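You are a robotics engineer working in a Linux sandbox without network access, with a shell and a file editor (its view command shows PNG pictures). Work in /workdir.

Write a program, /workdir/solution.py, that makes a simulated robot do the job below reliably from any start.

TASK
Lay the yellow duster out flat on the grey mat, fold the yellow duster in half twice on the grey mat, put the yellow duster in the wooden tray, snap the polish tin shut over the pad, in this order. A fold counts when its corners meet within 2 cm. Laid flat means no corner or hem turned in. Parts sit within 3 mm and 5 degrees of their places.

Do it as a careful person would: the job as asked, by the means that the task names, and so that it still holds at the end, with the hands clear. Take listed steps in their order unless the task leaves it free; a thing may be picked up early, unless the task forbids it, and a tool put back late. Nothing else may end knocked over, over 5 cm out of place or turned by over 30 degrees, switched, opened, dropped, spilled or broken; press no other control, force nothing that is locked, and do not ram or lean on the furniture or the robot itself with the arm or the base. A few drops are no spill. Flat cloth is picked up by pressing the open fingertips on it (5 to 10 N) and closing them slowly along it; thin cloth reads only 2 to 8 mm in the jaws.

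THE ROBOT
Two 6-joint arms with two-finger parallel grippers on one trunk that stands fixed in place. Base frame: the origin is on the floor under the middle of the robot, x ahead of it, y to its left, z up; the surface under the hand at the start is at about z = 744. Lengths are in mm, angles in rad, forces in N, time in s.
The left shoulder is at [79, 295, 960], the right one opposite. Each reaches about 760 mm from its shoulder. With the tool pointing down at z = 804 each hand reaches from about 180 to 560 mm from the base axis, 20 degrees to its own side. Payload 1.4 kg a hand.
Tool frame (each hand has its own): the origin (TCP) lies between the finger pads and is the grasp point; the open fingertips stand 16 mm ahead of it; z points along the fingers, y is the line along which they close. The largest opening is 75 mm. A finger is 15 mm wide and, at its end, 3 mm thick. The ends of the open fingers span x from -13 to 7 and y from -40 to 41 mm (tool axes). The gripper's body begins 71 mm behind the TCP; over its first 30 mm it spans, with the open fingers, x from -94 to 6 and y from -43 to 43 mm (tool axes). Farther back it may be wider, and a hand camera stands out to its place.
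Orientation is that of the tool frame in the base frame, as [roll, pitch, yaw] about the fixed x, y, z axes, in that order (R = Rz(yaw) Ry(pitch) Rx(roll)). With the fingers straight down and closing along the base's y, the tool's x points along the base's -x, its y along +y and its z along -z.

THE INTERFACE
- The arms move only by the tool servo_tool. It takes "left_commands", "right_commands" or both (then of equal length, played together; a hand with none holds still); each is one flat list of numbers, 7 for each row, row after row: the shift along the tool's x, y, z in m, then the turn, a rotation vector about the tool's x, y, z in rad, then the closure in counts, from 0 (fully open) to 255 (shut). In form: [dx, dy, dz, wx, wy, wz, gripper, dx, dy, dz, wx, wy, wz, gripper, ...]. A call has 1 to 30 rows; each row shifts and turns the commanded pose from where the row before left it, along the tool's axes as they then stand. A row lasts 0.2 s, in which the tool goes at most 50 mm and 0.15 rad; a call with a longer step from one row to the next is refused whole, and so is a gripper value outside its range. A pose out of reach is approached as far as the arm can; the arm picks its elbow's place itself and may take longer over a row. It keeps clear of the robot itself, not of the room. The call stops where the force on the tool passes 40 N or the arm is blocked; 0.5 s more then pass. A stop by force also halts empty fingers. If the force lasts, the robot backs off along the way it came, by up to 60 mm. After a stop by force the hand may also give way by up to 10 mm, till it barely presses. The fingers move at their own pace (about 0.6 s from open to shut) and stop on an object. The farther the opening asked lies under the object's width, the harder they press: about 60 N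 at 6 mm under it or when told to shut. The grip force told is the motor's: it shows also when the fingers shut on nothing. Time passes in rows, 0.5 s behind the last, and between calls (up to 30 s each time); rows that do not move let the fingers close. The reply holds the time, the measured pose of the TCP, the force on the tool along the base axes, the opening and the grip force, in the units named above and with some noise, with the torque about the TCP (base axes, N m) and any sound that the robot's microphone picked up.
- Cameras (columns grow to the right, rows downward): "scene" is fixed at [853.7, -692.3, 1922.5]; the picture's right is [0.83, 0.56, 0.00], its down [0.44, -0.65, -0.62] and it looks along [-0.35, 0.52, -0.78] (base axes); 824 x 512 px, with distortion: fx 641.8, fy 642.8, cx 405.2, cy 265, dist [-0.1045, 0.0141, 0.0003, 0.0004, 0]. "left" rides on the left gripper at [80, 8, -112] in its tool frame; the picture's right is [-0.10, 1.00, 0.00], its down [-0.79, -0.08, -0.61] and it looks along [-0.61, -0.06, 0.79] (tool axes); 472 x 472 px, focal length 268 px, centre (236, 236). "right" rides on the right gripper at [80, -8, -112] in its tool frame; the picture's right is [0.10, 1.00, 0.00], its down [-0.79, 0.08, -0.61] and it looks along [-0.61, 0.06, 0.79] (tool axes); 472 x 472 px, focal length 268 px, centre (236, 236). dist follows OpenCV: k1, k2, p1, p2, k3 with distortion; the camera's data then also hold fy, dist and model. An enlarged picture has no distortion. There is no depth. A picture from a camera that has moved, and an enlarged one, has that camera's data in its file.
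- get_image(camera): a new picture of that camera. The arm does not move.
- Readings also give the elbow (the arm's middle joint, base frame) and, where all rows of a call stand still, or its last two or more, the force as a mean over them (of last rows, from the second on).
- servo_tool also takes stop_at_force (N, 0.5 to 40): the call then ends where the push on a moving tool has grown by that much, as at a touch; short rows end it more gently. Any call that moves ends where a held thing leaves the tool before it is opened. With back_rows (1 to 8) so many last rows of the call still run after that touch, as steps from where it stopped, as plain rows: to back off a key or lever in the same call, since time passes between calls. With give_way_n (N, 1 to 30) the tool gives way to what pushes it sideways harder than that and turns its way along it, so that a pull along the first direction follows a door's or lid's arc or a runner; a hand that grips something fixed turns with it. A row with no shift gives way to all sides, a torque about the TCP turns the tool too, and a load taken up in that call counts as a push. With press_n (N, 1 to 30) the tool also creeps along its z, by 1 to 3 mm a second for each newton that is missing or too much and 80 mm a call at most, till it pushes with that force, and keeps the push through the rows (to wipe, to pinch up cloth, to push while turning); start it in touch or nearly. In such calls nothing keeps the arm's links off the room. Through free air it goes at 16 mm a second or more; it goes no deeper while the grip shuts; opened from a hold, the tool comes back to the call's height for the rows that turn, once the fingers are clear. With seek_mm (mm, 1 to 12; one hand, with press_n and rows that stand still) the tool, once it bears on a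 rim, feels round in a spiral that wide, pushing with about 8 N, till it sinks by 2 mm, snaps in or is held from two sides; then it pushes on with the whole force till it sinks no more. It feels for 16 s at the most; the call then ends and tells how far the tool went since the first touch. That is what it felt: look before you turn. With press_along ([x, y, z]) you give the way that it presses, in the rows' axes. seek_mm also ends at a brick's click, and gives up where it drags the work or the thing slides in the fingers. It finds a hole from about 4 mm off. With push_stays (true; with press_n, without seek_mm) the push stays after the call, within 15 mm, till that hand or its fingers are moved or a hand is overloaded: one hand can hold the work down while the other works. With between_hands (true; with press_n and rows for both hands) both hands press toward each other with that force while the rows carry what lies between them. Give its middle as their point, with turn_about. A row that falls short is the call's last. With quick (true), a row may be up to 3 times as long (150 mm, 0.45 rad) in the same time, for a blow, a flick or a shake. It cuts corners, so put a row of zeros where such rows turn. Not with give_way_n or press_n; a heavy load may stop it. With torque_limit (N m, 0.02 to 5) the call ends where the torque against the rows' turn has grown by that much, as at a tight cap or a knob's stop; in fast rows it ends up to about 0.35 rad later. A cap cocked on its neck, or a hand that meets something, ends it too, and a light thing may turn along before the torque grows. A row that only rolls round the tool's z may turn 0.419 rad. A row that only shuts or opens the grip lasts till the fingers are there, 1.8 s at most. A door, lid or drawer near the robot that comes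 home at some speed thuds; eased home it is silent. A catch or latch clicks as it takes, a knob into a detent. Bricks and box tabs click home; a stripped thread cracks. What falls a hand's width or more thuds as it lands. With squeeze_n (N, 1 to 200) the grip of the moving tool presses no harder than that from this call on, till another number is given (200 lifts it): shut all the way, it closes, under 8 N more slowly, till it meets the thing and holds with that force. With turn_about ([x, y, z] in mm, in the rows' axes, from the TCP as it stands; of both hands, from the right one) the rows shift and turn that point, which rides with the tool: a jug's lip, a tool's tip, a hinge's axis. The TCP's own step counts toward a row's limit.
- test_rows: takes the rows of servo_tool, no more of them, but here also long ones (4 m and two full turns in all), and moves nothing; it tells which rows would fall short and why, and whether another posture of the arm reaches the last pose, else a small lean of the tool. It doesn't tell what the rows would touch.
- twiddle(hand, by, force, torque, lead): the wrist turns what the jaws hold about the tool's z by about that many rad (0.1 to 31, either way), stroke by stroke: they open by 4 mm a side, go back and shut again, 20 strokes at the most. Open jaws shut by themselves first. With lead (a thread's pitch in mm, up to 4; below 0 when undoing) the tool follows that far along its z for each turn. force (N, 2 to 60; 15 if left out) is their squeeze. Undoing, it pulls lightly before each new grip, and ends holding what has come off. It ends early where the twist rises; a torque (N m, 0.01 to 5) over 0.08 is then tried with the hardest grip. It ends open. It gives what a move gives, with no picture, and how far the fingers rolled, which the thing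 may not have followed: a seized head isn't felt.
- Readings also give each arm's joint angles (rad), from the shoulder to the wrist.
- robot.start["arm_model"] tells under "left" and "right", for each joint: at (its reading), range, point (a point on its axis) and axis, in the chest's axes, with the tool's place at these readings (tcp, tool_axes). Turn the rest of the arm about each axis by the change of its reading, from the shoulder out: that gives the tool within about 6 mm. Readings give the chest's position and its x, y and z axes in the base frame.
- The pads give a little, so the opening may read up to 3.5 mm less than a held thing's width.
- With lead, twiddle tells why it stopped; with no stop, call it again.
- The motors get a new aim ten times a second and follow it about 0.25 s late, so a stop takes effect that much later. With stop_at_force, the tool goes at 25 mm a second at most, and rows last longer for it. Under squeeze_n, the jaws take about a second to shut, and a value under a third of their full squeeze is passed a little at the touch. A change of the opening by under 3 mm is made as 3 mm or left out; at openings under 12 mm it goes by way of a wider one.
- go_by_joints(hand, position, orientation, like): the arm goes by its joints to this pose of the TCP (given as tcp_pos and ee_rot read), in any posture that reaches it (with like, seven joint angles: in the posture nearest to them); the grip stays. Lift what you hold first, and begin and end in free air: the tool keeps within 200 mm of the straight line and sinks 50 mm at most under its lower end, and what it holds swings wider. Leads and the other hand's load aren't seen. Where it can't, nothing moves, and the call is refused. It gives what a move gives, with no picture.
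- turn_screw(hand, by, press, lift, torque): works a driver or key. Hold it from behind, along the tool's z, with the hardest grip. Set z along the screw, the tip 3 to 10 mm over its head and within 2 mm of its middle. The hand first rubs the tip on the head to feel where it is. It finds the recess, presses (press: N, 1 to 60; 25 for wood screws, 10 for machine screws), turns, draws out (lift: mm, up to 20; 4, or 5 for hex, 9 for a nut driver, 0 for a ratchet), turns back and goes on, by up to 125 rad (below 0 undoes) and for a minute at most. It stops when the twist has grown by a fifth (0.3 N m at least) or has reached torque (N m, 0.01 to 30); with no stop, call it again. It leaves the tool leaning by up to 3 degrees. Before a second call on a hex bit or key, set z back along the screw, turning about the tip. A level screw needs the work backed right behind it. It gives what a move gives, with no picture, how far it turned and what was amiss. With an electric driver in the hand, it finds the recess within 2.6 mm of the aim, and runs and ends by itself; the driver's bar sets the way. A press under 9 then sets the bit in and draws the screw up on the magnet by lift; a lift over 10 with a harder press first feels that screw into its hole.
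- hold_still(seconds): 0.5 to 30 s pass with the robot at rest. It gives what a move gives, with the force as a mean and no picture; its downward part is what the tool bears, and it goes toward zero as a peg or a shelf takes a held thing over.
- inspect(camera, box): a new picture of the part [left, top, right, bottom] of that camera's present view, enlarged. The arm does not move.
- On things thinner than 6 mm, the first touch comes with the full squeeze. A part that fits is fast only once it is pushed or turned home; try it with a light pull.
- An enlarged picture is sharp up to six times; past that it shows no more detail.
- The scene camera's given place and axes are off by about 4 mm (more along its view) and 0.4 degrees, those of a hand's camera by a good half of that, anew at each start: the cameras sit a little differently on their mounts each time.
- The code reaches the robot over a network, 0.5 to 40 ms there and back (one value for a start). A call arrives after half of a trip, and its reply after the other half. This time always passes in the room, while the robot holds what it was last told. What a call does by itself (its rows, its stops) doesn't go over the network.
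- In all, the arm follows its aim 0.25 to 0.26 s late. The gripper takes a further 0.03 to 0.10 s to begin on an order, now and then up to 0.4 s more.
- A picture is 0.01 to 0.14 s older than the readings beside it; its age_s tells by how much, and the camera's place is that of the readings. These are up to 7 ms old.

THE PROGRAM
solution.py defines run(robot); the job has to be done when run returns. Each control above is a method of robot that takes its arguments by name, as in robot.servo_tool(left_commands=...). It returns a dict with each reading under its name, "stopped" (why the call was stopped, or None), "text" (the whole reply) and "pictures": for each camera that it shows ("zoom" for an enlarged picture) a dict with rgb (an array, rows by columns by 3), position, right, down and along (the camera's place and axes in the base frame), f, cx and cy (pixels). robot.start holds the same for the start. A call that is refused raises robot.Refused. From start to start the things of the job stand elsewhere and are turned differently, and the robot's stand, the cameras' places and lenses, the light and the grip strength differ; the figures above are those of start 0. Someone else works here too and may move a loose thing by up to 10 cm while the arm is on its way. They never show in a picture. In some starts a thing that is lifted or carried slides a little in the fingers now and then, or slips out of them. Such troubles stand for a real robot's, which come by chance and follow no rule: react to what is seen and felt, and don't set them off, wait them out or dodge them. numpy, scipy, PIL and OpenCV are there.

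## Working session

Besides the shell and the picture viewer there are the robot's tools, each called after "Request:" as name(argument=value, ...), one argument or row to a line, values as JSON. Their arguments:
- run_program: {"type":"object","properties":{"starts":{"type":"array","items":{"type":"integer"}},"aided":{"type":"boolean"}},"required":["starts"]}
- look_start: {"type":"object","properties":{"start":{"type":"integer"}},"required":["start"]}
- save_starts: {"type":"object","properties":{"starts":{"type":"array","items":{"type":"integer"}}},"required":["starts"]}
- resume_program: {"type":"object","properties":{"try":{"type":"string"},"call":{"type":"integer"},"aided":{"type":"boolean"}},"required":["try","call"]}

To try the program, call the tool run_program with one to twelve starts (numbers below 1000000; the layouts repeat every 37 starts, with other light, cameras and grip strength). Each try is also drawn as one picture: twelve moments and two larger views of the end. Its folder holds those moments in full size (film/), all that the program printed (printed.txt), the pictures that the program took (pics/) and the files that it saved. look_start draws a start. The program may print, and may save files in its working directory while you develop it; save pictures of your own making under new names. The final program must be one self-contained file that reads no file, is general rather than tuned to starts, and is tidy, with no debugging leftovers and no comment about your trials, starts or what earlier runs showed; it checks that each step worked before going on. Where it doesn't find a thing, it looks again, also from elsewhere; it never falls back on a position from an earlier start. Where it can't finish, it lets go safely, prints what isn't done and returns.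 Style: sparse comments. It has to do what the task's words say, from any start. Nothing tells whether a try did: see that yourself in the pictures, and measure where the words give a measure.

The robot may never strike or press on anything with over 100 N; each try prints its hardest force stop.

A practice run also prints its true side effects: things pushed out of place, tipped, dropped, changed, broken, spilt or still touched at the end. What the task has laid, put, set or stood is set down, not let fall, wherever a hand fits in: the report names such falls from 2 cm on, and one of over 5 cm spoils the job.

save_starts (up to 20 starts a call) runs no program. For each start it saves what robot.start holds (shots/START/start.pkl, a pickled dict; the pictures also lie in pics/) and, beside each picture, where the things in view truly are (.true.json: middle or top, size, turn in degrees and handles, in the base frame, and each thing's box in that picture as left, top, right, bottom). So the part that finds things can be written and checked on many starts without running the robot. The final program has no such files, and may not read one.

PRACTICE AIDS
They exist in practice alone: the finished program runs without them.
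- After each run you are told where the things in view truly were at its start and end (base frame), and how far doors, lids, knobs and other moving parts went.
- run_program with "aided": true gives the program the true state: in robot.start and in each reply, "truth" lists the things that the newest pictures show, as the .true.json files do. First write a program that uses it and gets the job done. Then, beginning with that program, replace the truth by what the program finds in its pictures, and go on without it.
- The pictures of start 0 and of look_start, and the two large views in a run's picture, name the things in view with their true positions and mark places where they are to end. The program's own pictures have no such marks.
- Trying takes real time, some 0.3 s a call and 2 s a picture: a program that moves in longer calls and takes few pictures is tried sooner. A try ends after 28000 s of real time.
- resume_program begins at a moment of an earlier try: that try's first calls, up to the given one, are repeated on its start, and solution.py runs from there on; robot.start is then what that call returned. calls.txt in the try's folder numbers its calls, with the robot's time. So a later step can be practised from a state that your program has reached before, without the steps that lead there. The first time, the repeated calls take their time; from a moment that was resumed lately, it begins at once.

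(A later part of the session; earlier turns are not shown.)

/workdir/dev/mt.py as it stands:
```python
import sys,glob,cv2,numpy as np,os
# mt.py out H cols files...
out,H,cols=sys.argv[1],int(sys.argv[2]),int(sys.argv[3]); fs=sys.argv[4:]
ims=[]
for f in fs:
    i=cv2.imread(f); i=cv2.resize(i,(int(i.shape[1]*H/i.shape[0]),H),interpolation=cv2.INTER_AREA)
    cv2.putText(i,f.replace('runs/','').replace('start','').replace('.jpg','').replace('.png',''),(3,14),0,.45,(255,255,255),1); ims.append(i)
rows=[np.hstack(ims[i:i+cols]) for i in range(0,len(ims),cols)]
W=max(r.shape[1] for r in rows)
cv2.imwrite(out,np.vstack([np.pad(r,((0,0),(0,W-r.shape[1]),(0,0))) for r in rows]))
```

```bash
cd /workdir; for s in 2 3 11 22 0 5; do echo == $s; grep -E "drop|TIP|taken|pinched|reach|stopped|VARI|taut" runs/011_start$s/log.txt | cut -c1-200; grep stretch runs/011_start$s/log.txt | awk '{printf "%d:%.1f ",$2,$3}'; echo; done; ls runs/011_start5/v*; python3 dev/mt.py view/a.jpg 300 7 runs/011_start{5,22}/v{03,04,05,06,07,08,09,10,11,12,13,14,15,16}.jpg 2>&1 | tail -1
```

```text
== 2
pinched right [521.5 -79.1 738.6] gap 3.4
drop 48.78
drop -10.48
TIP 2 [418.4 -41.6 882.8] 2.86 corners [[415, -39, 878], [459, 51, 958], [421, -53, 1256], [471, -56, 1060]] err [-3.4  2.6 -4.8]
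TIP 3 [418.1 -34.6 884.8] 6.66 corners [[415, -40, 878], [460, 51, 958], [421, -52, 1256], [472, -57, 1060]] err [-3.1 -5.4 -6.8]
taken, gap 1.8 length 432.84
SNAP 6 taut corners [[597, 32, 1065], [594, -60, 872], [605, -333, 1023], [592, -67, 1088]] open 0.14 top 1207.0 [ 610.7   33.4 1081.6] [ 626.8 -319.8 1100.9]
pinched right [517.9 -51.3 739.6] gap 0.0
VARIANT a 0.0
  #56 servo_tool t=85.8 w=282 15  r[510, -34, 864] F[-2, -1, 0] g52.8 right hand out of reach, approached as far as the arm can: row 2 (row 2: the arm would meet the other arm; short by 0.0 mm and 0.0
  #59 servo_tool t=87.5 w=290 12  r[511, -34, 863] F[-2, -1, 0] g70.8 right hand out of reach, approached as far as the arm can: row 1 (row 1: the arm would meet the other arm; short by 5.0 mm and 0.1
  #60 servo_tool t=88.8 w=294 12  r[511, -34, 863] F[-2, -1, -1] g30.4 right hand out of reach, approached as far as the arm can: row 1 (row 1: the arm would meet the other arm; short by 8.0 mm and 0.
pinched right [516.1 -47.8 799.9] gap 0.0
VARIANT c 0.0
pinched right [520.8 -64.6 739.5] gap 1.4
VARIANT b 1.4
SNAP 14 taut corners [[604, 39, 1108], [642, -232, 1083], [578, -8, 890], [609, -41, 1137]] open 0.11 top 1250.0 [ 614.6   40.2 1122.8] [ 619.9 -239.2 1124.8]
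354:9.1 272:2.4 276:3.3 279:4.5 
== 3
pinched right [ 421.1 -128.9  745.4] gap 2.5
drop 138.74
drop -31.32
TIP 2 [428.5 -17.6 863.7] 2.25 corners [[400, 10, 867], [435, -30, 1046], [434, 20, 1244], [522, -2, 911]] err [-28.5  27.6   3.3]
TIP 3 [426.9 -15.2 865.6] 3.92 corners [[401, 6, 867], [436, -31, 1046], [433, 20, 1244], [522, 0, 911]] err [-25.9  21.2   1.4]
taken, gap 0.0 length 364.35

== 11
pinched right [532.6 -66.9 738.5] gap 1.7
drop 41.78
drop -3.01
TIP 2 [490.8  55.6 887.5] 0.46 corners [[476, 64, 890], [466, -59, 996], [441, -9, 1308], [452, 49, 1056]] err [-14.8   8.4   2.5]
TIP 3 [489.7  55.3 886.4] 2.79 corners [[470, 64, 889], [466, -58, 996], [441, -9, 1308], [448, 48, 1056]] err [-19.7   8.7   2.6]
taken, gap 0.0 length 440.46

== 22
pinched right [450.4 -18.8 743.9] gap 3.1
drop 189.64
drop 1.91
TIP 2 [467.1  -0.9 890.4] 1.36 corners [[450, 6, 887], [462, -43, 935], [445, 10, 1256], [457, 65, 1026]] err [-17.1   6.9  -3.4]
TIP 3 [467.8  -1.3 889.6] 2.25 corners [[450, 6, 887], [463, -43, 935], [445, 10, 1256], [457, 65, 1026]] err [-17.8   7.3  -2.6]
taken, gap 2.8 length 307.17
SNAP 6 taut corners [[585, 35, 1101], [576, -100, 886], [603, -261, 1146], [604, -136, 974]] open 0.12 top 1159.0 [ 591.5   40.2 1090.9] [ 591.1 -285.3 1086.4]
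pinched right [461.  -98.6 742.5] gap 0.0
VARIANT a 0.0
pinched right [ 477.8 -132.4  741.8] gap 2.8
VARIANT c 2.8
SNAP 12 taut corners [[582, 38, 1130], [587, -237, 1117], [579, -166, 810], [610, 21, 950]] open 0.11 top 1189.0 [ 588.6   42.8 1120.3] [ 591.6 -240.3 1123.5]
275:0.2 285:0.4 296:0.7 305:1.2 312:1.9 319:2.7 325:3.6 277:2.5 280:3.0 283:5.1 
== 0
pinched right [430.  -48.4 744.5] gap 5.1
drop 156.72
drop 32.29
drop -0.63
TIP 2 [525.3  -1.4 886. ] 3.7 corners [[533, -1, 875], [455, 37, 917], [486, 6, 1212], [482, -49, 994]] err [  7.7   0.4 -11. ]
TIP 3 [522.5   0.4 887.3] 5.39 corners [[533, -1, 875], [455, 37, 917], [486, 7, 1212], [482, -48, 994]] err [ 10.5  -1.4 -12.3]
taken, gap 1.9 length 296.04
SNAP 6 taut corners [[606, 27, 1071], [611, 25, 1123], [633, -242, 1152], [628, -198, 921]] open 0.17 top 1160.0 [ 622.2   29.2 1088.7] [ 621.2 -282.8 1094. ]
pinched right [ 497.1 -187.   742.8] gap 0.0
VARIANT a 0.0
pinched right [ 495.5 -186.5  742.4] gap 2.8
VARIANT c 2.8
SNAP 12 taut corners [[603, 28, 1107], [603, 27, 1159], [570, -99, 861], [618, -282, 1118]] open 0.15 top 1184.0 [ 617.2   30.7 1124.6] [ 623.8 -285.1 1121.8]
263:0.8 271:1.0 277:2.9 283:3.4 299:1.8 307:3.2 312:4.5 284:-0.5 296:0.1 303:0.5 308:2.0 312:3.5 315:4.3 
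== 5
pinched right [335.8 -86.2 741.8] gap 2.0
drop 72.14
drop -1.24
TIP 2 [476.9  51.  895.3] 6.92 corners [[497, 32, 885], [485, -81, 1026], [444, -29, 1264], [516, -32, 1016]] err [ 20.1 -19.  -10.3]
TIP 3 [482.7  51.2 891.7] 11.84 corners [[499, 30, 885], [483, -82, 1026], [444, -29, 1264], [513, -36, 1016]] err [ 16.3 -21.2  -6.7]
taken, gap 1.3 length 408.26
SNAP 6 taut corners [[589, 47, 1073], [577, -101, 994], [555, -374, 1074], [598, -161, 901]] open 0.11 top 1174.0 [ 593.5   42.5 1090.1] [ 592.2 -366.4 1092.8]
pinched right [ 464.7 -143.5  739.6] gap 0.0
VARIANT a 0.0
pinched right [ 466.8 -138.2  739.7] gap 2.0
VARIANT c 2.0
SNAP 12 taut corners [[600, 20, 1111], [598, 53, 936], [573, -230, 821], [589, -309, 1116]] open 0.13 top 1182.0 [ 589.7   38.3 1126.7] [ 592.6 -298.3 1120.6]
377:0.6 387:0.9 395:2.0 402:2.4 408:3.7 283:0.6 295:0.0 307:-0.2 317:0.7 324:0.9 329:3.1 333:3.3 336:4.7 
runs/011_start5/v01.jpg
runs/011_start5/v02.jpg
runs/011_start5/v03.jpg
runs/011_start5/v04.jpg
runs/011_start5/v05.jpg
runs/011_start5/v06.jpg
runs/011_start5/v07.jpg
runs/011_start5/v08.jpg
runs/011_start5/v09.jpg
runs/011_start5/v10.jpg
runs/011_start5/v11.jpg
runs/011_start5/v12.jpg
runs/011_start5/v13.jpg
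runs/011_start5/v14.jpg
AttributeError: 'NoneType' object has no attribute 'shape'
```

```bash
cd /workdir && ls && ls dev src && wc -l src/*.py dev/*.py && cat src/00_geometry.py src/10_camera.py
```

```text
__pycache__
dev
pics
runs
shots
solution.py
src
start0
view
dev:
base0.py
base1.py
build.sh
camerr.py
col.py
debug.py
e1.py
e2.py
e3.py
kin0.py
lib.py
mont.py
mt.py
reg.pkl
reg.py
reg2.py
reg3.py
t1.py
t2.py
t3.py
t4.py
t5.py
x1.py
x2.py
x3.py

src:
00_geometry.py
10_camera.py
20_rig.py
30_outline.py
40_job.py
  126 src/00_geometry.py
  184 src/10_camera.py
  179 src/20_rig.py
   63 src/30_outline.py
  209 src/40_job.py
   50 dev/base0.py
  122 dev/base1.py
   27 dev/camerr.py
   19 dev/col.py
   71 dev/debug.py
   18 dev/e1.py
   30 dev/e2.py
   42 dev/e3.py
   15 dev/kin0.py
    5 dev/lib.py
   17 dev/mont.py
   10 dev/mt.py
   65 dev/reg.py
   19 dev/reg2.py
   31 dev/reg3.py
    8 dev/t1.py
   19 dev/t2.py
   25 dev/t3.py
   20 dev/t4.py
   10 dev/t5.py
   52 dev/x1.py
   32 dev/x2.py
   35 dev/x3.py
 1503 total
"""Lay out, fold and stow the duster, then snap the polish tin shut over its pad.

Lengths are in mm. A pose is (tip, R): the point between the fingertips and the tool's axes.
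"""
import itertools

import cv2
import numpy as np
from scipy.ndimage import map_coordinates
from scipy.optimize import least_squares
from scipy.spatial.transform import Rotation

LEFT, RIGHT = HANDS = ('left', 'right')
TABLE_Z, MAT_Z = 740.0, 744.0
MAT_HALF = np.array([240.0, 250.0])
SIDE = 355.0
ARM_BASE = {LEFT: np.array([60.0, 300.0, 960.0]), RIGHT: np.array([60.0, -300.0, 960.0])}
TIP = np.array([0.0, 0.0, 16.0])
UP = np.array([0.0, 0.0, 1.0])
FULL_GAP = 75.0


class Setback(Exception):
    """A step did not work; it may be tried again."""


# ---------------------------------------------------------------- geometry

def vec(*values):
    return np.array(values, float)


def at(point, z):
    return vec(point[0], point[1], z)


def norm(v):
    return float(np.linalg.norm(v))


def unit(v):
    return v / (norm(v) + 1e-9)


def heading(v):
    return float(np.arctan2(v[1], v[0]))


def toward(angle):
    return vec(np.cos(angle), np.sin(angle))


def across(v):
    return vec(-v[1], v[0])


def wrap(angle, period=2 * np.pi):
    return (angle + period / 2) % period - period / 2


def turn(rotvec):
    return cv2.Rodrigues(np.asarray(rotvec, float))[0]


def turn_between(R0, R1):
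    return Rotation.from_matrix(R0.T @ R1).as_rotvec()


def tool(azimuth, tilt=0.0, spin=0.0):
    """Fingers down, leaning toward the azimuth; without spin they close across it."""
    return turn([0, 0, azimuth]) @ turn([0, np.pi - tilt, 0]) @ turn([0, 0, spin])


def bearing(hand, point):
    return heading(point[:2] - ARM_BASE[hand][:2])


def posture(hand, tip, R):
    """A point on each joint's axis, the axes, and the margin to the arm's limits."""
    upper, fore, link = 264.0, 252.2, 74.0
    wrist = tip - R @ (TIP + [44, 0, 166.3])
    swing = bearing(hand, wrist)
    plane = turn([0, 0, swing])
    out, hinge = plane[:, 0], plane[:, 1]
    M = plane.T @ R
    pitch = np.arctan2(M[0, 2], M[2, 2]) % (2 * np.pi)
    yaw, roll = np.arcsin(np.clip(-M[1, 2], -1, 1)), np.arctan2(M[1, 0], M[1, 1])
    shoulder = ARM_BASE[hand] + 20 * out
    knuckle = wrist - link * (np.sin(pitch) * out + np.cos(pitch) * UP)
    span = knuckle - shoulder
    bend = np.arccos(np.clip((span @ span - upper ** 2 - fore ** 2) / (2 * upper * fore), -1, 1))
    lift = np.arctan2(span @ out, span[2]) - np.arctan2(fore * np.sin(bend), upper + fore * np.cos(bend))
    elbow = shoulder + upper * (np.sin(lift) * out + np.cos(lift) * UP)
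    bend += 0.2402
    margin = min((upper + fore - 4 - norm(span)) / 200, 2.06 - lift, lift + 1.536, 3.054 - bend,
                 1.536 - abs(pitch - lift - bend), 1.536 - abs(yaw), 2.06 - abs(roll), 1.45 - abs(swing),
                 (norm((wrist - shoulder)[:2]) - 70) / 100)
    points = [ARM_BASE[hand], shoulder, elbow, knuckle, wrist, wrist]
    axes = [UP, hinge, hinge, hinge, np.cos(pitch) * out - np.sin(pitch) * UP, R[:, 2]]
    return points, axes, margin


def with_offsets(hand, tip, R, offsets):
    """The pose that results from turning each joint by its offset."""
    points, axes, _ = posture(hand, tip, R)
    for point, axis, offset in reversed(list(zip(points, axes, offsets))):
        step = turn(axis * offset)
        tip, R = point + step @ (tip - point), step @ R
    return tip, R


class Frame:
    """A place and a turn on the table."""

    def __init__(self, origin, yaw):
        self.origin, self.yaw = np.array(origin[:2], float), float(yaw)
        self.x = toward(yaw)
        self.y = across(self.x)

    def world(self, local):
        return self.origin + np.asarray(local, float) @ np.array([self.x, self.y])

    def local(self, world):
        return (np.asarray(world, float)[..., :2] - self.origin) @ np.array([self.x, self.y]).T


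# ---------------------------------------------------------------- pictures

class View:
    """A picture with its camera."""

    def __init__(self, picture):
        self.rgb = picture['rgb']
        self.position = np.array(picture['position'], float)
        self.axes = np.array([picture['right'], picture['down'], picture['along']], float)
        self.focal = vec(picture['f'], picture.get('fy', picture['f']))
        self.centre = vec(picture['cx'], picture['cy']) - 0.5
        self.dist = list(picture.get('dist', (0, 0)))[:2]
        self.hidden = np.zeros(self.rgb.shape[:2], bool)
        logs = np.log(cv2.GaussianBlur(self.rgb.astype(np.float32), (0, 0), 0.8) + 4)
        self.red, self.blue, self.light = logs[..., 0] - logs[..., 1], logs[..., 2] - logs[..., 1], logs[..., 1]

    def moved(self, rotation, pivot, shift):
        other = object.__new__(View)
        other.__dict__.update(self.__dict__)
        other.position = pivot + rotation @ (self.position - pivot) + shift
        other.axes = self.axes @ rotation.T
        return other

    def stretch(self, flat):
        r2 = np.minimum((flat ** 2).sum(-1, keepdims=True), 2)
        return 1 + self.dist[0] * r2 + self.dist[1] * r2 ** 2

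    def project(self, points):
        local = (np.asarray(points, float) - self.position) @ self.axes.T
        flat = local[..., :2] / np.maximum(local[..., 2:], 1)
        return flat * self.stretch(flat) * self.focal + self.centre

    def rays(self, pixels):
        seen = flat = (np.asarray(pixels, float) - self.centre) / self.focal
        for _ in range(4):
            flat = seen / self.stretch(flat)
        return flat @ self.axes[:2] + self.axes[2]

    def ground(self, pixels, z):
        rays = self.rays(pixels)
        return (self.position + rays * (z - self.position[2]) / rays[..., 2:])[..., :2]

    def sample(self, image, points):
        """The image's values where a grid of points appears; nan outside the picture."""
        pixels = np.clip(self.project(points), -9, 9999).astype(np.float32)
        return cv2.remap(image.astype(np.float32), pixels, None, cv2.INTER_LINEAR, borderValue=np.nan)

    def hide(self, points, margin):
        """Marks the convex body with these corners as standing in the way."""
        depth = (points - self.position) @ self.axes[2] - 10
        front, back = points[depth > 0], points[depth <= 0]
        if len(front):
            share = depth[depth > 0][:, None] / (depth[depth > 0][:, None] - depth[depth <= 0])
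            cut = front[:, None] + share[..., None] * (back - front[:, None])
            hull = cv2.convexHull(np.round(self.project(np.vstack([front, *cut]))).astype(np.int32))
            body = np.zeros(self.hidden.shape, np.uint8)
            cv2.fillConvexPoly(body, hull, 1)
            self.hidden |= grown(body, margin)

    def yellow(self):
        return (self.blue < -0.33) & (self.red < -0.55 * self.blue) & (self.red > -0.02)

    def green(self):
        return (self.red < -0.11) & (self.blue < -0.03)

    def grey(self):
        return (abs(self.red) < 0.13) & (self.blue > -0.06) & (self.blue < 0.25)

    def wooden(self):
        return (self.red > 0.25) & (self.blue < -0.25) & (self.red > -0.65 * self.blue)


def disc(radius):
    return cv2.getStructuringElement(cv2.MORPH_ELLIPSE, (2 * int(radius) + 1,) * 2)


def grown(mask, radius):
    return cv2.dilate(mask.astype(np.uint8), disc(radius)) > 0


def shrunk(mask, radius):
    return cv2.erode(mask.astype(np.uint8), disc(radius)) > 0


def largest(mask):
    count, labels, stats, _ = cv2.connectedComponentsWithStats(mask.astype(np.uint8))
    return labels == 1 + np.argmax(stats[1:, cv2.CC_STAT_AREA]) if count > 1 else mask


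class Grid:
    """A square top view of the table; columns run along the frame's x, rows along its y."""

    def __init__(self, frame, half, cell):
        self.frame, self.cell = frame, cell
        self.ticks = np.arange(-half, half + cell / 2, cell)
        self.points = frame.world(np.dstack(np.meshgrid(self.ticks, self.ticks)))

    def level(self, z):
        return np.dstack([self.points, np.full(self.points.shape[:2], z)])

    def place(self, cells):
        return self.frame.world(self.ticks[0] + self.cell * np.asarray(cells, float))


def box_mean(image, half, cell):
    return cv2.blur(image, tuple(2 * int(round(h / cell)) + 1 for h in half), borderType=cv2.BORDER_CONSTANT)


def rough_mat(view):
    """The grey rectangle that the green table top surrounds."""
    cell, ring = 6, 36
    green = grown(shrunk(view.green(), 3), 3)
    table = np.zeros(green.shape, np.uint8)
    if green.any():
        cv2.fillConvexPoly(table, cv2.convexHull(cv2.findNonZero(green.astype(np.uint8))), 1)
    grey = (view.grey() | view.yellow()) & (table > 0)
    share = np.prod(MAT_HALF) / np.prod(MAT_HALF + ring)
    best = (-np.inf, None)
    for yaw in np.radians(np.arange(-60, 31, 3)):
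        grid = Grid(Frame((480, -100), yaw), 700, cell)
        is_green, is_grey = (np.nan_to_num(view.sample(m, grid.level(MAT_Z))) for m in (green, grey))
        inside = box_mean(is_green, MAT_HALF, cell)
        around = (box_mean(is_green, MAT_HALF + ring, cell) - share * inside) / (1 - share)
        score = around - 3 * inside + 2 * box_mean(is_grey, MAT_HALF, cell)
        row, column = np.unravel_index(np.argmax(score), score.shape)
        if score[row, column] > best[0]:
            best = (score[row, column], Frame(grid.place((column, row)), yaw))
    return best[1]


def mat_rim(mat, eye):
    """Points along the mat's outline as it appears from the eye, and their outward directions."""
    points, normals = [], []
    for axis, sign in itertools.product((0, 1), (-1, 1)):
        normal = sign * (mat.x, mat.y)[axis]
        middle = mat.origin + normal * MAT_HALF[axis]
        z = TABLE_Z if (eye[:2] - middle) @ normal > 0 else MAT_Z
        for step in np.linspace(-1, 1, 39) * (MAT_HALF[1 - axis] - 8):
            points.append(at(middle + step * across(normal), z))
            normals.append(at(normal, 0))
    return np.array(points), np.array(normals)


def match_rim(view, mat, reach):
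    """Seeks the step from grey to green within reach (px) of the mat's expected outline."""
    points, normals = mat_rim(mat, view.position)
    pixels = view.project(points)
    along = view.project(points + np.cross(UP, normals)) - pixels
    out = along[:, ::-1] * [1, -1] / (np.linalg.norm(along, axis=1, keepdims=True) + 1e-9)
    out *= np.sign(((view.project(points + normals) - pixels) * out).sum(1))[:, None]
    steps = np.arange(-reach - 3, reach + 3.1, 0.5)
    probes = pixels[:, None] + out[:, None] * steps[:, None]

    def read(image, outside=np.nan):
        return map_coordinates(image.astype(np.float32), [probes[..., 1], probes[..., 0]], order=1, cval=outside)

    tint, light = read(view.red + view.blue), read(view.light)
    fits = (read(view.grey() & ~view.hidden)[:, :-12] > 0.5) & (read(view.green())[:, 12:] > 0.5)
    fits &= light[:, :-12] > light[:, 12:] - 0.1
    drop = np.where(fits, (tint[:, :-4] - tint[:, 4:])[:, 4:-4], 0)
    peak = drop.max(1, keepdims=True)
    weight = np.clip(drop - 0.6 * peak, 0, None) * (abs(np.arange(drop.shape[1]) - drop.argmax(1)[:, None]) < 5)
    shift = (weight * steps[6:-6]).sum(1) / (weight.sum(1) + 1e-9)
    good = (peak[:, 0] > 0.1) & ((points - view.position) @ view.axes[2] > 30)
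    return good, (pixels + out * shift[:, None])[good], out[good]


def fit_to_rim(model, spread, reaches, noise):
    """Finds the parameters at which each (view, mat) of model(parameters) shows the rim where it is expected."""
    guess = np.zeros(len(spread))
    for reach in reaches:
        matches = [match_rim(view, mat, reach) for view, mat in model(guess * spread)]
        scale = max(reach / 6, noise)

        def misfit(x):
            errors = np.concatenate([((view.project(mat_rim(mat, view.position)[0][good]) - pixels) * out).sum(1)
                                     for (view, mat), (good, pixels, out) in zip(model(x * spread), matches)])
            return np.r_[np.sign(errors) * np.sqrt(np.log1p((errors / scale) ** 2)) / 2, x]

        result = least_squares(misfit, guess, max_nfev=15)
        guess = result.x
    return guess * spread, int((abs(result.fun[:-len(spread)]) < 0.5).sum())
```

```bash
cd /workdir && cat src/20_rig.py src/30_outline.py
```

```text
# ---------------------------------------------------------------- the robot

def box(xs, ys, zs):
    return np.array(list(itertools.product(xs, ys, zs)), float)


def closure(gap):
    return 255 * (1 - gap / FULL_GAP)


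SHUT, OPEN = 255.0, 0.0
TRUNK_PLATE = box((-30, 175), (-410, 410), (805, 860))
HAND_BODY = box((-100, 10), (-66, 66), (-62, -200))
HAND_CAMERA = box((0, 105), (-32, 32), (-92, -150))
FINGER = np.vstack([box((-14, 8), (-1, 5), (18,)), box((-50, 8), (-1, 28), (-62,))])
EYE = vec(80, 0, -112)


class Rig:
    """The robot, with its readings corrected by what the cameras showed."""

    def __init__(self, robot):
        self.robot, self.state = robot, robot.start
        self.errors = {hand: np.zeros(15) for hand in HANDS}
        self.scene_error = np.zeros(6)
        self.scene = View(robot.start['pictures'].get('scene') or self.picture('scene'))
        self.grip = {hand: SHUT if self.state[hand + '_grasp_force'] > 5 else closure(self.gap(hand))
                     for hand in HANDS}

    def gap(self, hand):
        return float(np.clip(self.state[hand + '_finger_gap'], 0, FULL_GAP))

    def force(self, hand):
        return np.array(self.state[hand + '_contact_force'], float)

    def reading(self, hand):
        R = Rotation.from_euler('xyz', self.state[hand + '_ee_rot']).as_matrix()
        return self.state[hand + '_tcp_pos'] + R @ TIP, R

    def pose(self, hand):
        tip, R = with_offsets(hand, *self.reading(hand), self.errors[hand][:6])
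        return tip + self.errors[hand][6:9], R

    def tip(self, hand):
        return self.pose(hand)[0]

    def as_read(self, hand, tip, R):
        return with_offsets(hand, tip - self.errors[hand][6:9], R, -self.errors[hand][:6])

    def reaches(self, hand, tip, R, margin=0.05):
        eye = tip + R @ (EYE - TIP)
        if eye[0] < 208 and eye[2] < 895 or posture(hand, tip, R)[2] < 0:
            return False
        return posture(hand, *self.as_read(hand, tip, R))[2] > margin

    def leaned(self, hand, tip, R, margin=0.05):
        """R, leaned away from the shoulder as far as it takes to reach the tip."""
        axis = at(-across(toward(bearing(hand, tip))), 0)
        for angle in np.arange(0, 1.7, 0.025):
            if self.reaches(hand, tip, turn(axis * angle) @ R, margin):
                return turn(axis * angle) @ R
        return R

    def course(self, goals, step, rows):
        """For each hand the (tip, R, grip) that lead through its goals in short steps."""
        paths = {hand: [(*self.pose(hand), self.grip[hand])] for hand in goals}
        for stage in range(max(map(len, goals.values()))):
            legs, count = {}, rows
            for hand, path in paths.items():
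                goal = goals[hand][stage] if stage < len(goals[hand]) else (None, None, None)
                tip, R, grip = (old if new is None else new for old, new in zip(path[-1], goal))
                moves = goal[0] is not None or goal[1] is not None
                spin = turn_between(path[-1][1], self.leaned(hand, tip, R) if moves else R)
                legs[hand] = (*path[-1], tip - path[-1][0], spin, grip - path[-1][2], moves)
                count = max(count, int(np.ceil(norm(tip - path[-1][0]) / step)), int(np.ceil(norm(spin) / 0.13)))
            for hand, (tip, R, grip, shift, spin, squeeze, moves) in legs.items():
                for share in np.arange(1, count + 1) / count:
                    there, turned = tip + shift * share, R @ turn(spin * share)
                    paths[hand].append((there, self.leaned(hand, there, turned, 0.02) if moves else turned,
                                        grip + squeeze * share))
        return paths

    def move(self, goals, step=42, rows=1, rest=0, **options):
        """Takes each hand through its (tip, R, grip) goals; None keeps a part as it is."""
        goals = {hand: goal if isinstance(goal, list) else [goal] for hand, goal in goals.items()}
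        paths = self.course(goals, step, rows)
        for hand, path in paths.items():
            if min(posture(hand, tip, R)[2] for tip, R, _ in path) < -0.2:
                raise Setback(f'the way is out of the {hand} arm\'s reach')
        read = [[(*self.as_read(hand, tip, R), grip) for tip, R, grip in path] for hand, path in paths.items()]
        commands = []
        for before, after in itertools.pairwise(zip(*read)):
            legs = [(R0, tip1 - R1 @ TIP - tip0 + R0 @ TIP, turn_between(R0, R1), np.clip(grip, 0, 255))
                    for (tip0, R0, _), (tip1, R1, grip) in zip(before, after)]
            parts = max(1, *(int(np.ceil(max(norm(shift) / 49, norm(spin) / 0.148))) for _, shift, spin, _ in legs))
            for part in range(parts):
                commands.append([[*(shift @ R @ turn(spin * part / parts) / parts / 1000), *(spin / parts), grip]
                                 for R, shift, spin, grip in legs])
        commands += [[[0] * 6 + row[6:] for row in commands[-1]]] * rest
        for first in range(0, len(commands), 30):
            batch = np.round(commands[first:first + 30], 6)
            self.state = self.robot.servo_tool(
                **{hand + '_commands': batch[:, i].ravel().tolist() for i, hand in enumerate(goals)}, **options)
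            self.grip.update(zip(goals, batch[-1, :, 6]))
            if self.state['stopped']:
                break
        return self.state['stopped']

    def go(self, goals, **options):
        """A move through free air; it has to arrive."""
        for _ in range(3):
            if not self.move(goals, **options):
                return
            goals = {hand: self.remaining(hand, goal) for hand, goal in goals.items()}
        raise Setback('the arm was stopped on its way')

    def remaining(self, hand, goal):
        if not isinstance(goal, list):
            return goal
        placed = [i for i, (tip, _, _) in enumerate(goal) if tip is not None]
        return goal[min(placed, key=lambda i: norm(goal[i][0] - self.tip(hand)), default=0):]

    def settle(self, goals, within=1.5):
        for _ in range(3):
            if all(norm(self.tip(hand) - goal[0]) < within for hand, goal in goals.items()):
                break
            self.move(goals)

    def picture(self, camera, window=None):
        if window is None:
            return self.robot.get_image(camera=camera)['pictures'][camera]
        return self.robot.inspect(camera=camera, box=[int(v) for v in window])['pictures']['zoom']

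    def corrected(self, view, hand, reading, errors):
        tip, R = with_offsets(hand, *reading, errors[:6])
        view = view.moved(turn(reading[1] @ errors[9:12]), view.position, reading[1] @ errors[12:])
        return view.moved(R @ reading[1].T, reading[0], tip + errors[6:9] - reading[0])

    def look(self, camera, window=None):
        view = View(self.picture(camera, window))
        if camera == 'scene':
            view = view.moved(turn(self.scene_error[:3]), view.position, self.scene_error[3:])
        else:
            view = self.corrected(view, camera, self.reading(camera), self.errors[camera])
        return self.masked(view, camera)

    def masked(self, view, camera):
        """Marks where the robot itself stands in the picture."""
        scale = view.focal[0] / 268
        view.hide(TRUNK_PLATE, 4 * scale)
        for hand in HANDS:
            tip, R = self.pose(hand)
            parts = [(FINGER + [0, self.gap(hand) / 2, 0]) * [1, side, 1] for side in (-1, 1)] + [HAND_BODY]
            for part in parts + [HAND_CAMERA] * (hand != camera):
                view.hide(tip + (part - TIP) @ R.T, scale * (7 if hand == camera else 2))
            if hand != camera:
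                cube = box(*[(-50, 50)] * 3)
                for ends in itertools.pairwise(posture(hand, tip, R)[0][:5]):
                    view.hide(np.vstack([end + cube for end in ends]), 1)
        return view

    def zoom_on(self, points):
        """The scene camera's picture of these points."""
        pixels = self.scene.project(points)
        size = self.scene.rgb.shape[1::-1]
        low, high = np.clip(pixels.min(0), 0, np.subtract(size, 60)), np.clip(pixels.max(0), 60, size)
        return self.look('scene', [*low, *np.maximum(high, low + 60)])

    def viewpoint(self, hand, target, height, azimuth):
        """A pose from which the hand's camera, about this high above the target, sees it clear of the fingers."""
        options = itertools.product(np.arange(-0.2, 0.9, 0.05), (0.25, 0.15, 0.05), (1, 0.9, 0.8, 0.7))
        for tilt, ahead, scale in sorted(options, key=lambda o: abs(o[0] + 0.1) - 2 * o[1] - 2 * o[2]):
            R, sight = tool(azimuth, tilt), tool(azimuth, tilt + ahead)[:, 2]
            tip = target + sight * scale * height / sight[2] - R @ (EYE - TIP)
            if self.reaches(hand, tip, R, 0.08):
                return tip, R
        raise Setback('the arm cannot look there')


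# ---------------------------------------------------------------- the duster's outline

def filled(mask):
    contours, _ = cv2.findContours(mask.astype(np.uint8), cv2.RETR_EXTERNAL, cv2.CHAIN_APPROX_NONE)
    return cv2.drawContours(np.zeros(mask.shape, np.uint8), contours, -1, 1, cv2.FILLED) > 0


class Outline:
    """Where the duster lies: yellow in some view and bare table in none."""

    CELL = 2

    def __init__(self, frame, views, z=MAT_Z + 2):
        self.grid, self.views = Grid(frame, 560, self.CELL), views
        level = self.grid.level(z)
        yellow = np.zeros(level.shape[:2], bool)
        self.bare = yellow.copy()
        for view in views:
            cloth = filled(view.yellow())
            yellow |= view.sample(cloth, level) > 0.5
            self.bare |= view.sample(~cloth & ~view.hidden, level) > 0.5
        self.mask = filled(largest(grown(shrunk(yellow & ~self.bare, 1), 1)))
        self.area = self.mask.sum() * self.CELL ** 2
        if self.area < 2500:
            raise Setback('the duster is not in sight')
        contour = max(cv2.findContours(self.mask.astype(np.uint8), cv2.RETR_EXTERNAL, cv2.CHAIN_APPROX_NONE)[0],
                      key=len)[:, 0]
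        self.rim = self.grid.place(contour)
        self.sure = grown(self.bare, 3)[contour[:, 1], contour[:, 0]]
        self.points = self.grid.points[self.mask]
        self.centre = self.points.mean(0)

    def inward(self, point, radius=45):
        """The direction in which the cloth lies from a point of its rim."""
        near = self.points[np.linalg.norm(self.points - point, axis=1) < radius]
        return unit(near.mean(0) - point) if len(near) else unit(self.centre - point)

    def wedge(self, point, radius=45):
        """The angle that the cloth fills around a point."""
        return 2 * (np.linalg.norm(self.points - point, axis=1) < radius).sum() * self.CELL ** 2 / radius ** 2

    def best(self, score):
        return self.rim[np.argmax(np.where(self.sure, score, score - 1e4))]


def lowest_ray(view, top):
    """The line of sight to the lowest point of the duster that hangs from top, if that is in sight."""
    rows, columns = np.nonzero(largest(grown(shrunk(view.yellow(), 1), 1)) & view.yellow())
    if len(rows) < 300:
        return None
    rays = view.rays(np.c_[columns, rows])
    rays /= np.linalg.norm(rays[:, :2], axis=1, keepdims=True)
    lowest = rays[rays[:, 2] < rays[:, 2].min() + 0.006].mean(0)
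    return lowest if lowest[:2] @ unit((top - view.position)[:2]) > 0.8 else None


def meeting_point(origins, rays):
    """The point nearest to all lines of sight, and how far it is from them at most."""
    normals = [np.eye(3) - np.outer(unit(ray), unit(ray)) for ray in rays]
    point = np.linalg.lstsq(np.vstack(normals), np.concatenate([n @ o for n, o in zip(normals, origins)]), rcond=None)[0]
    return point, max(norm(n @ (point - o)) for n, o in zip(normals, origins))
```

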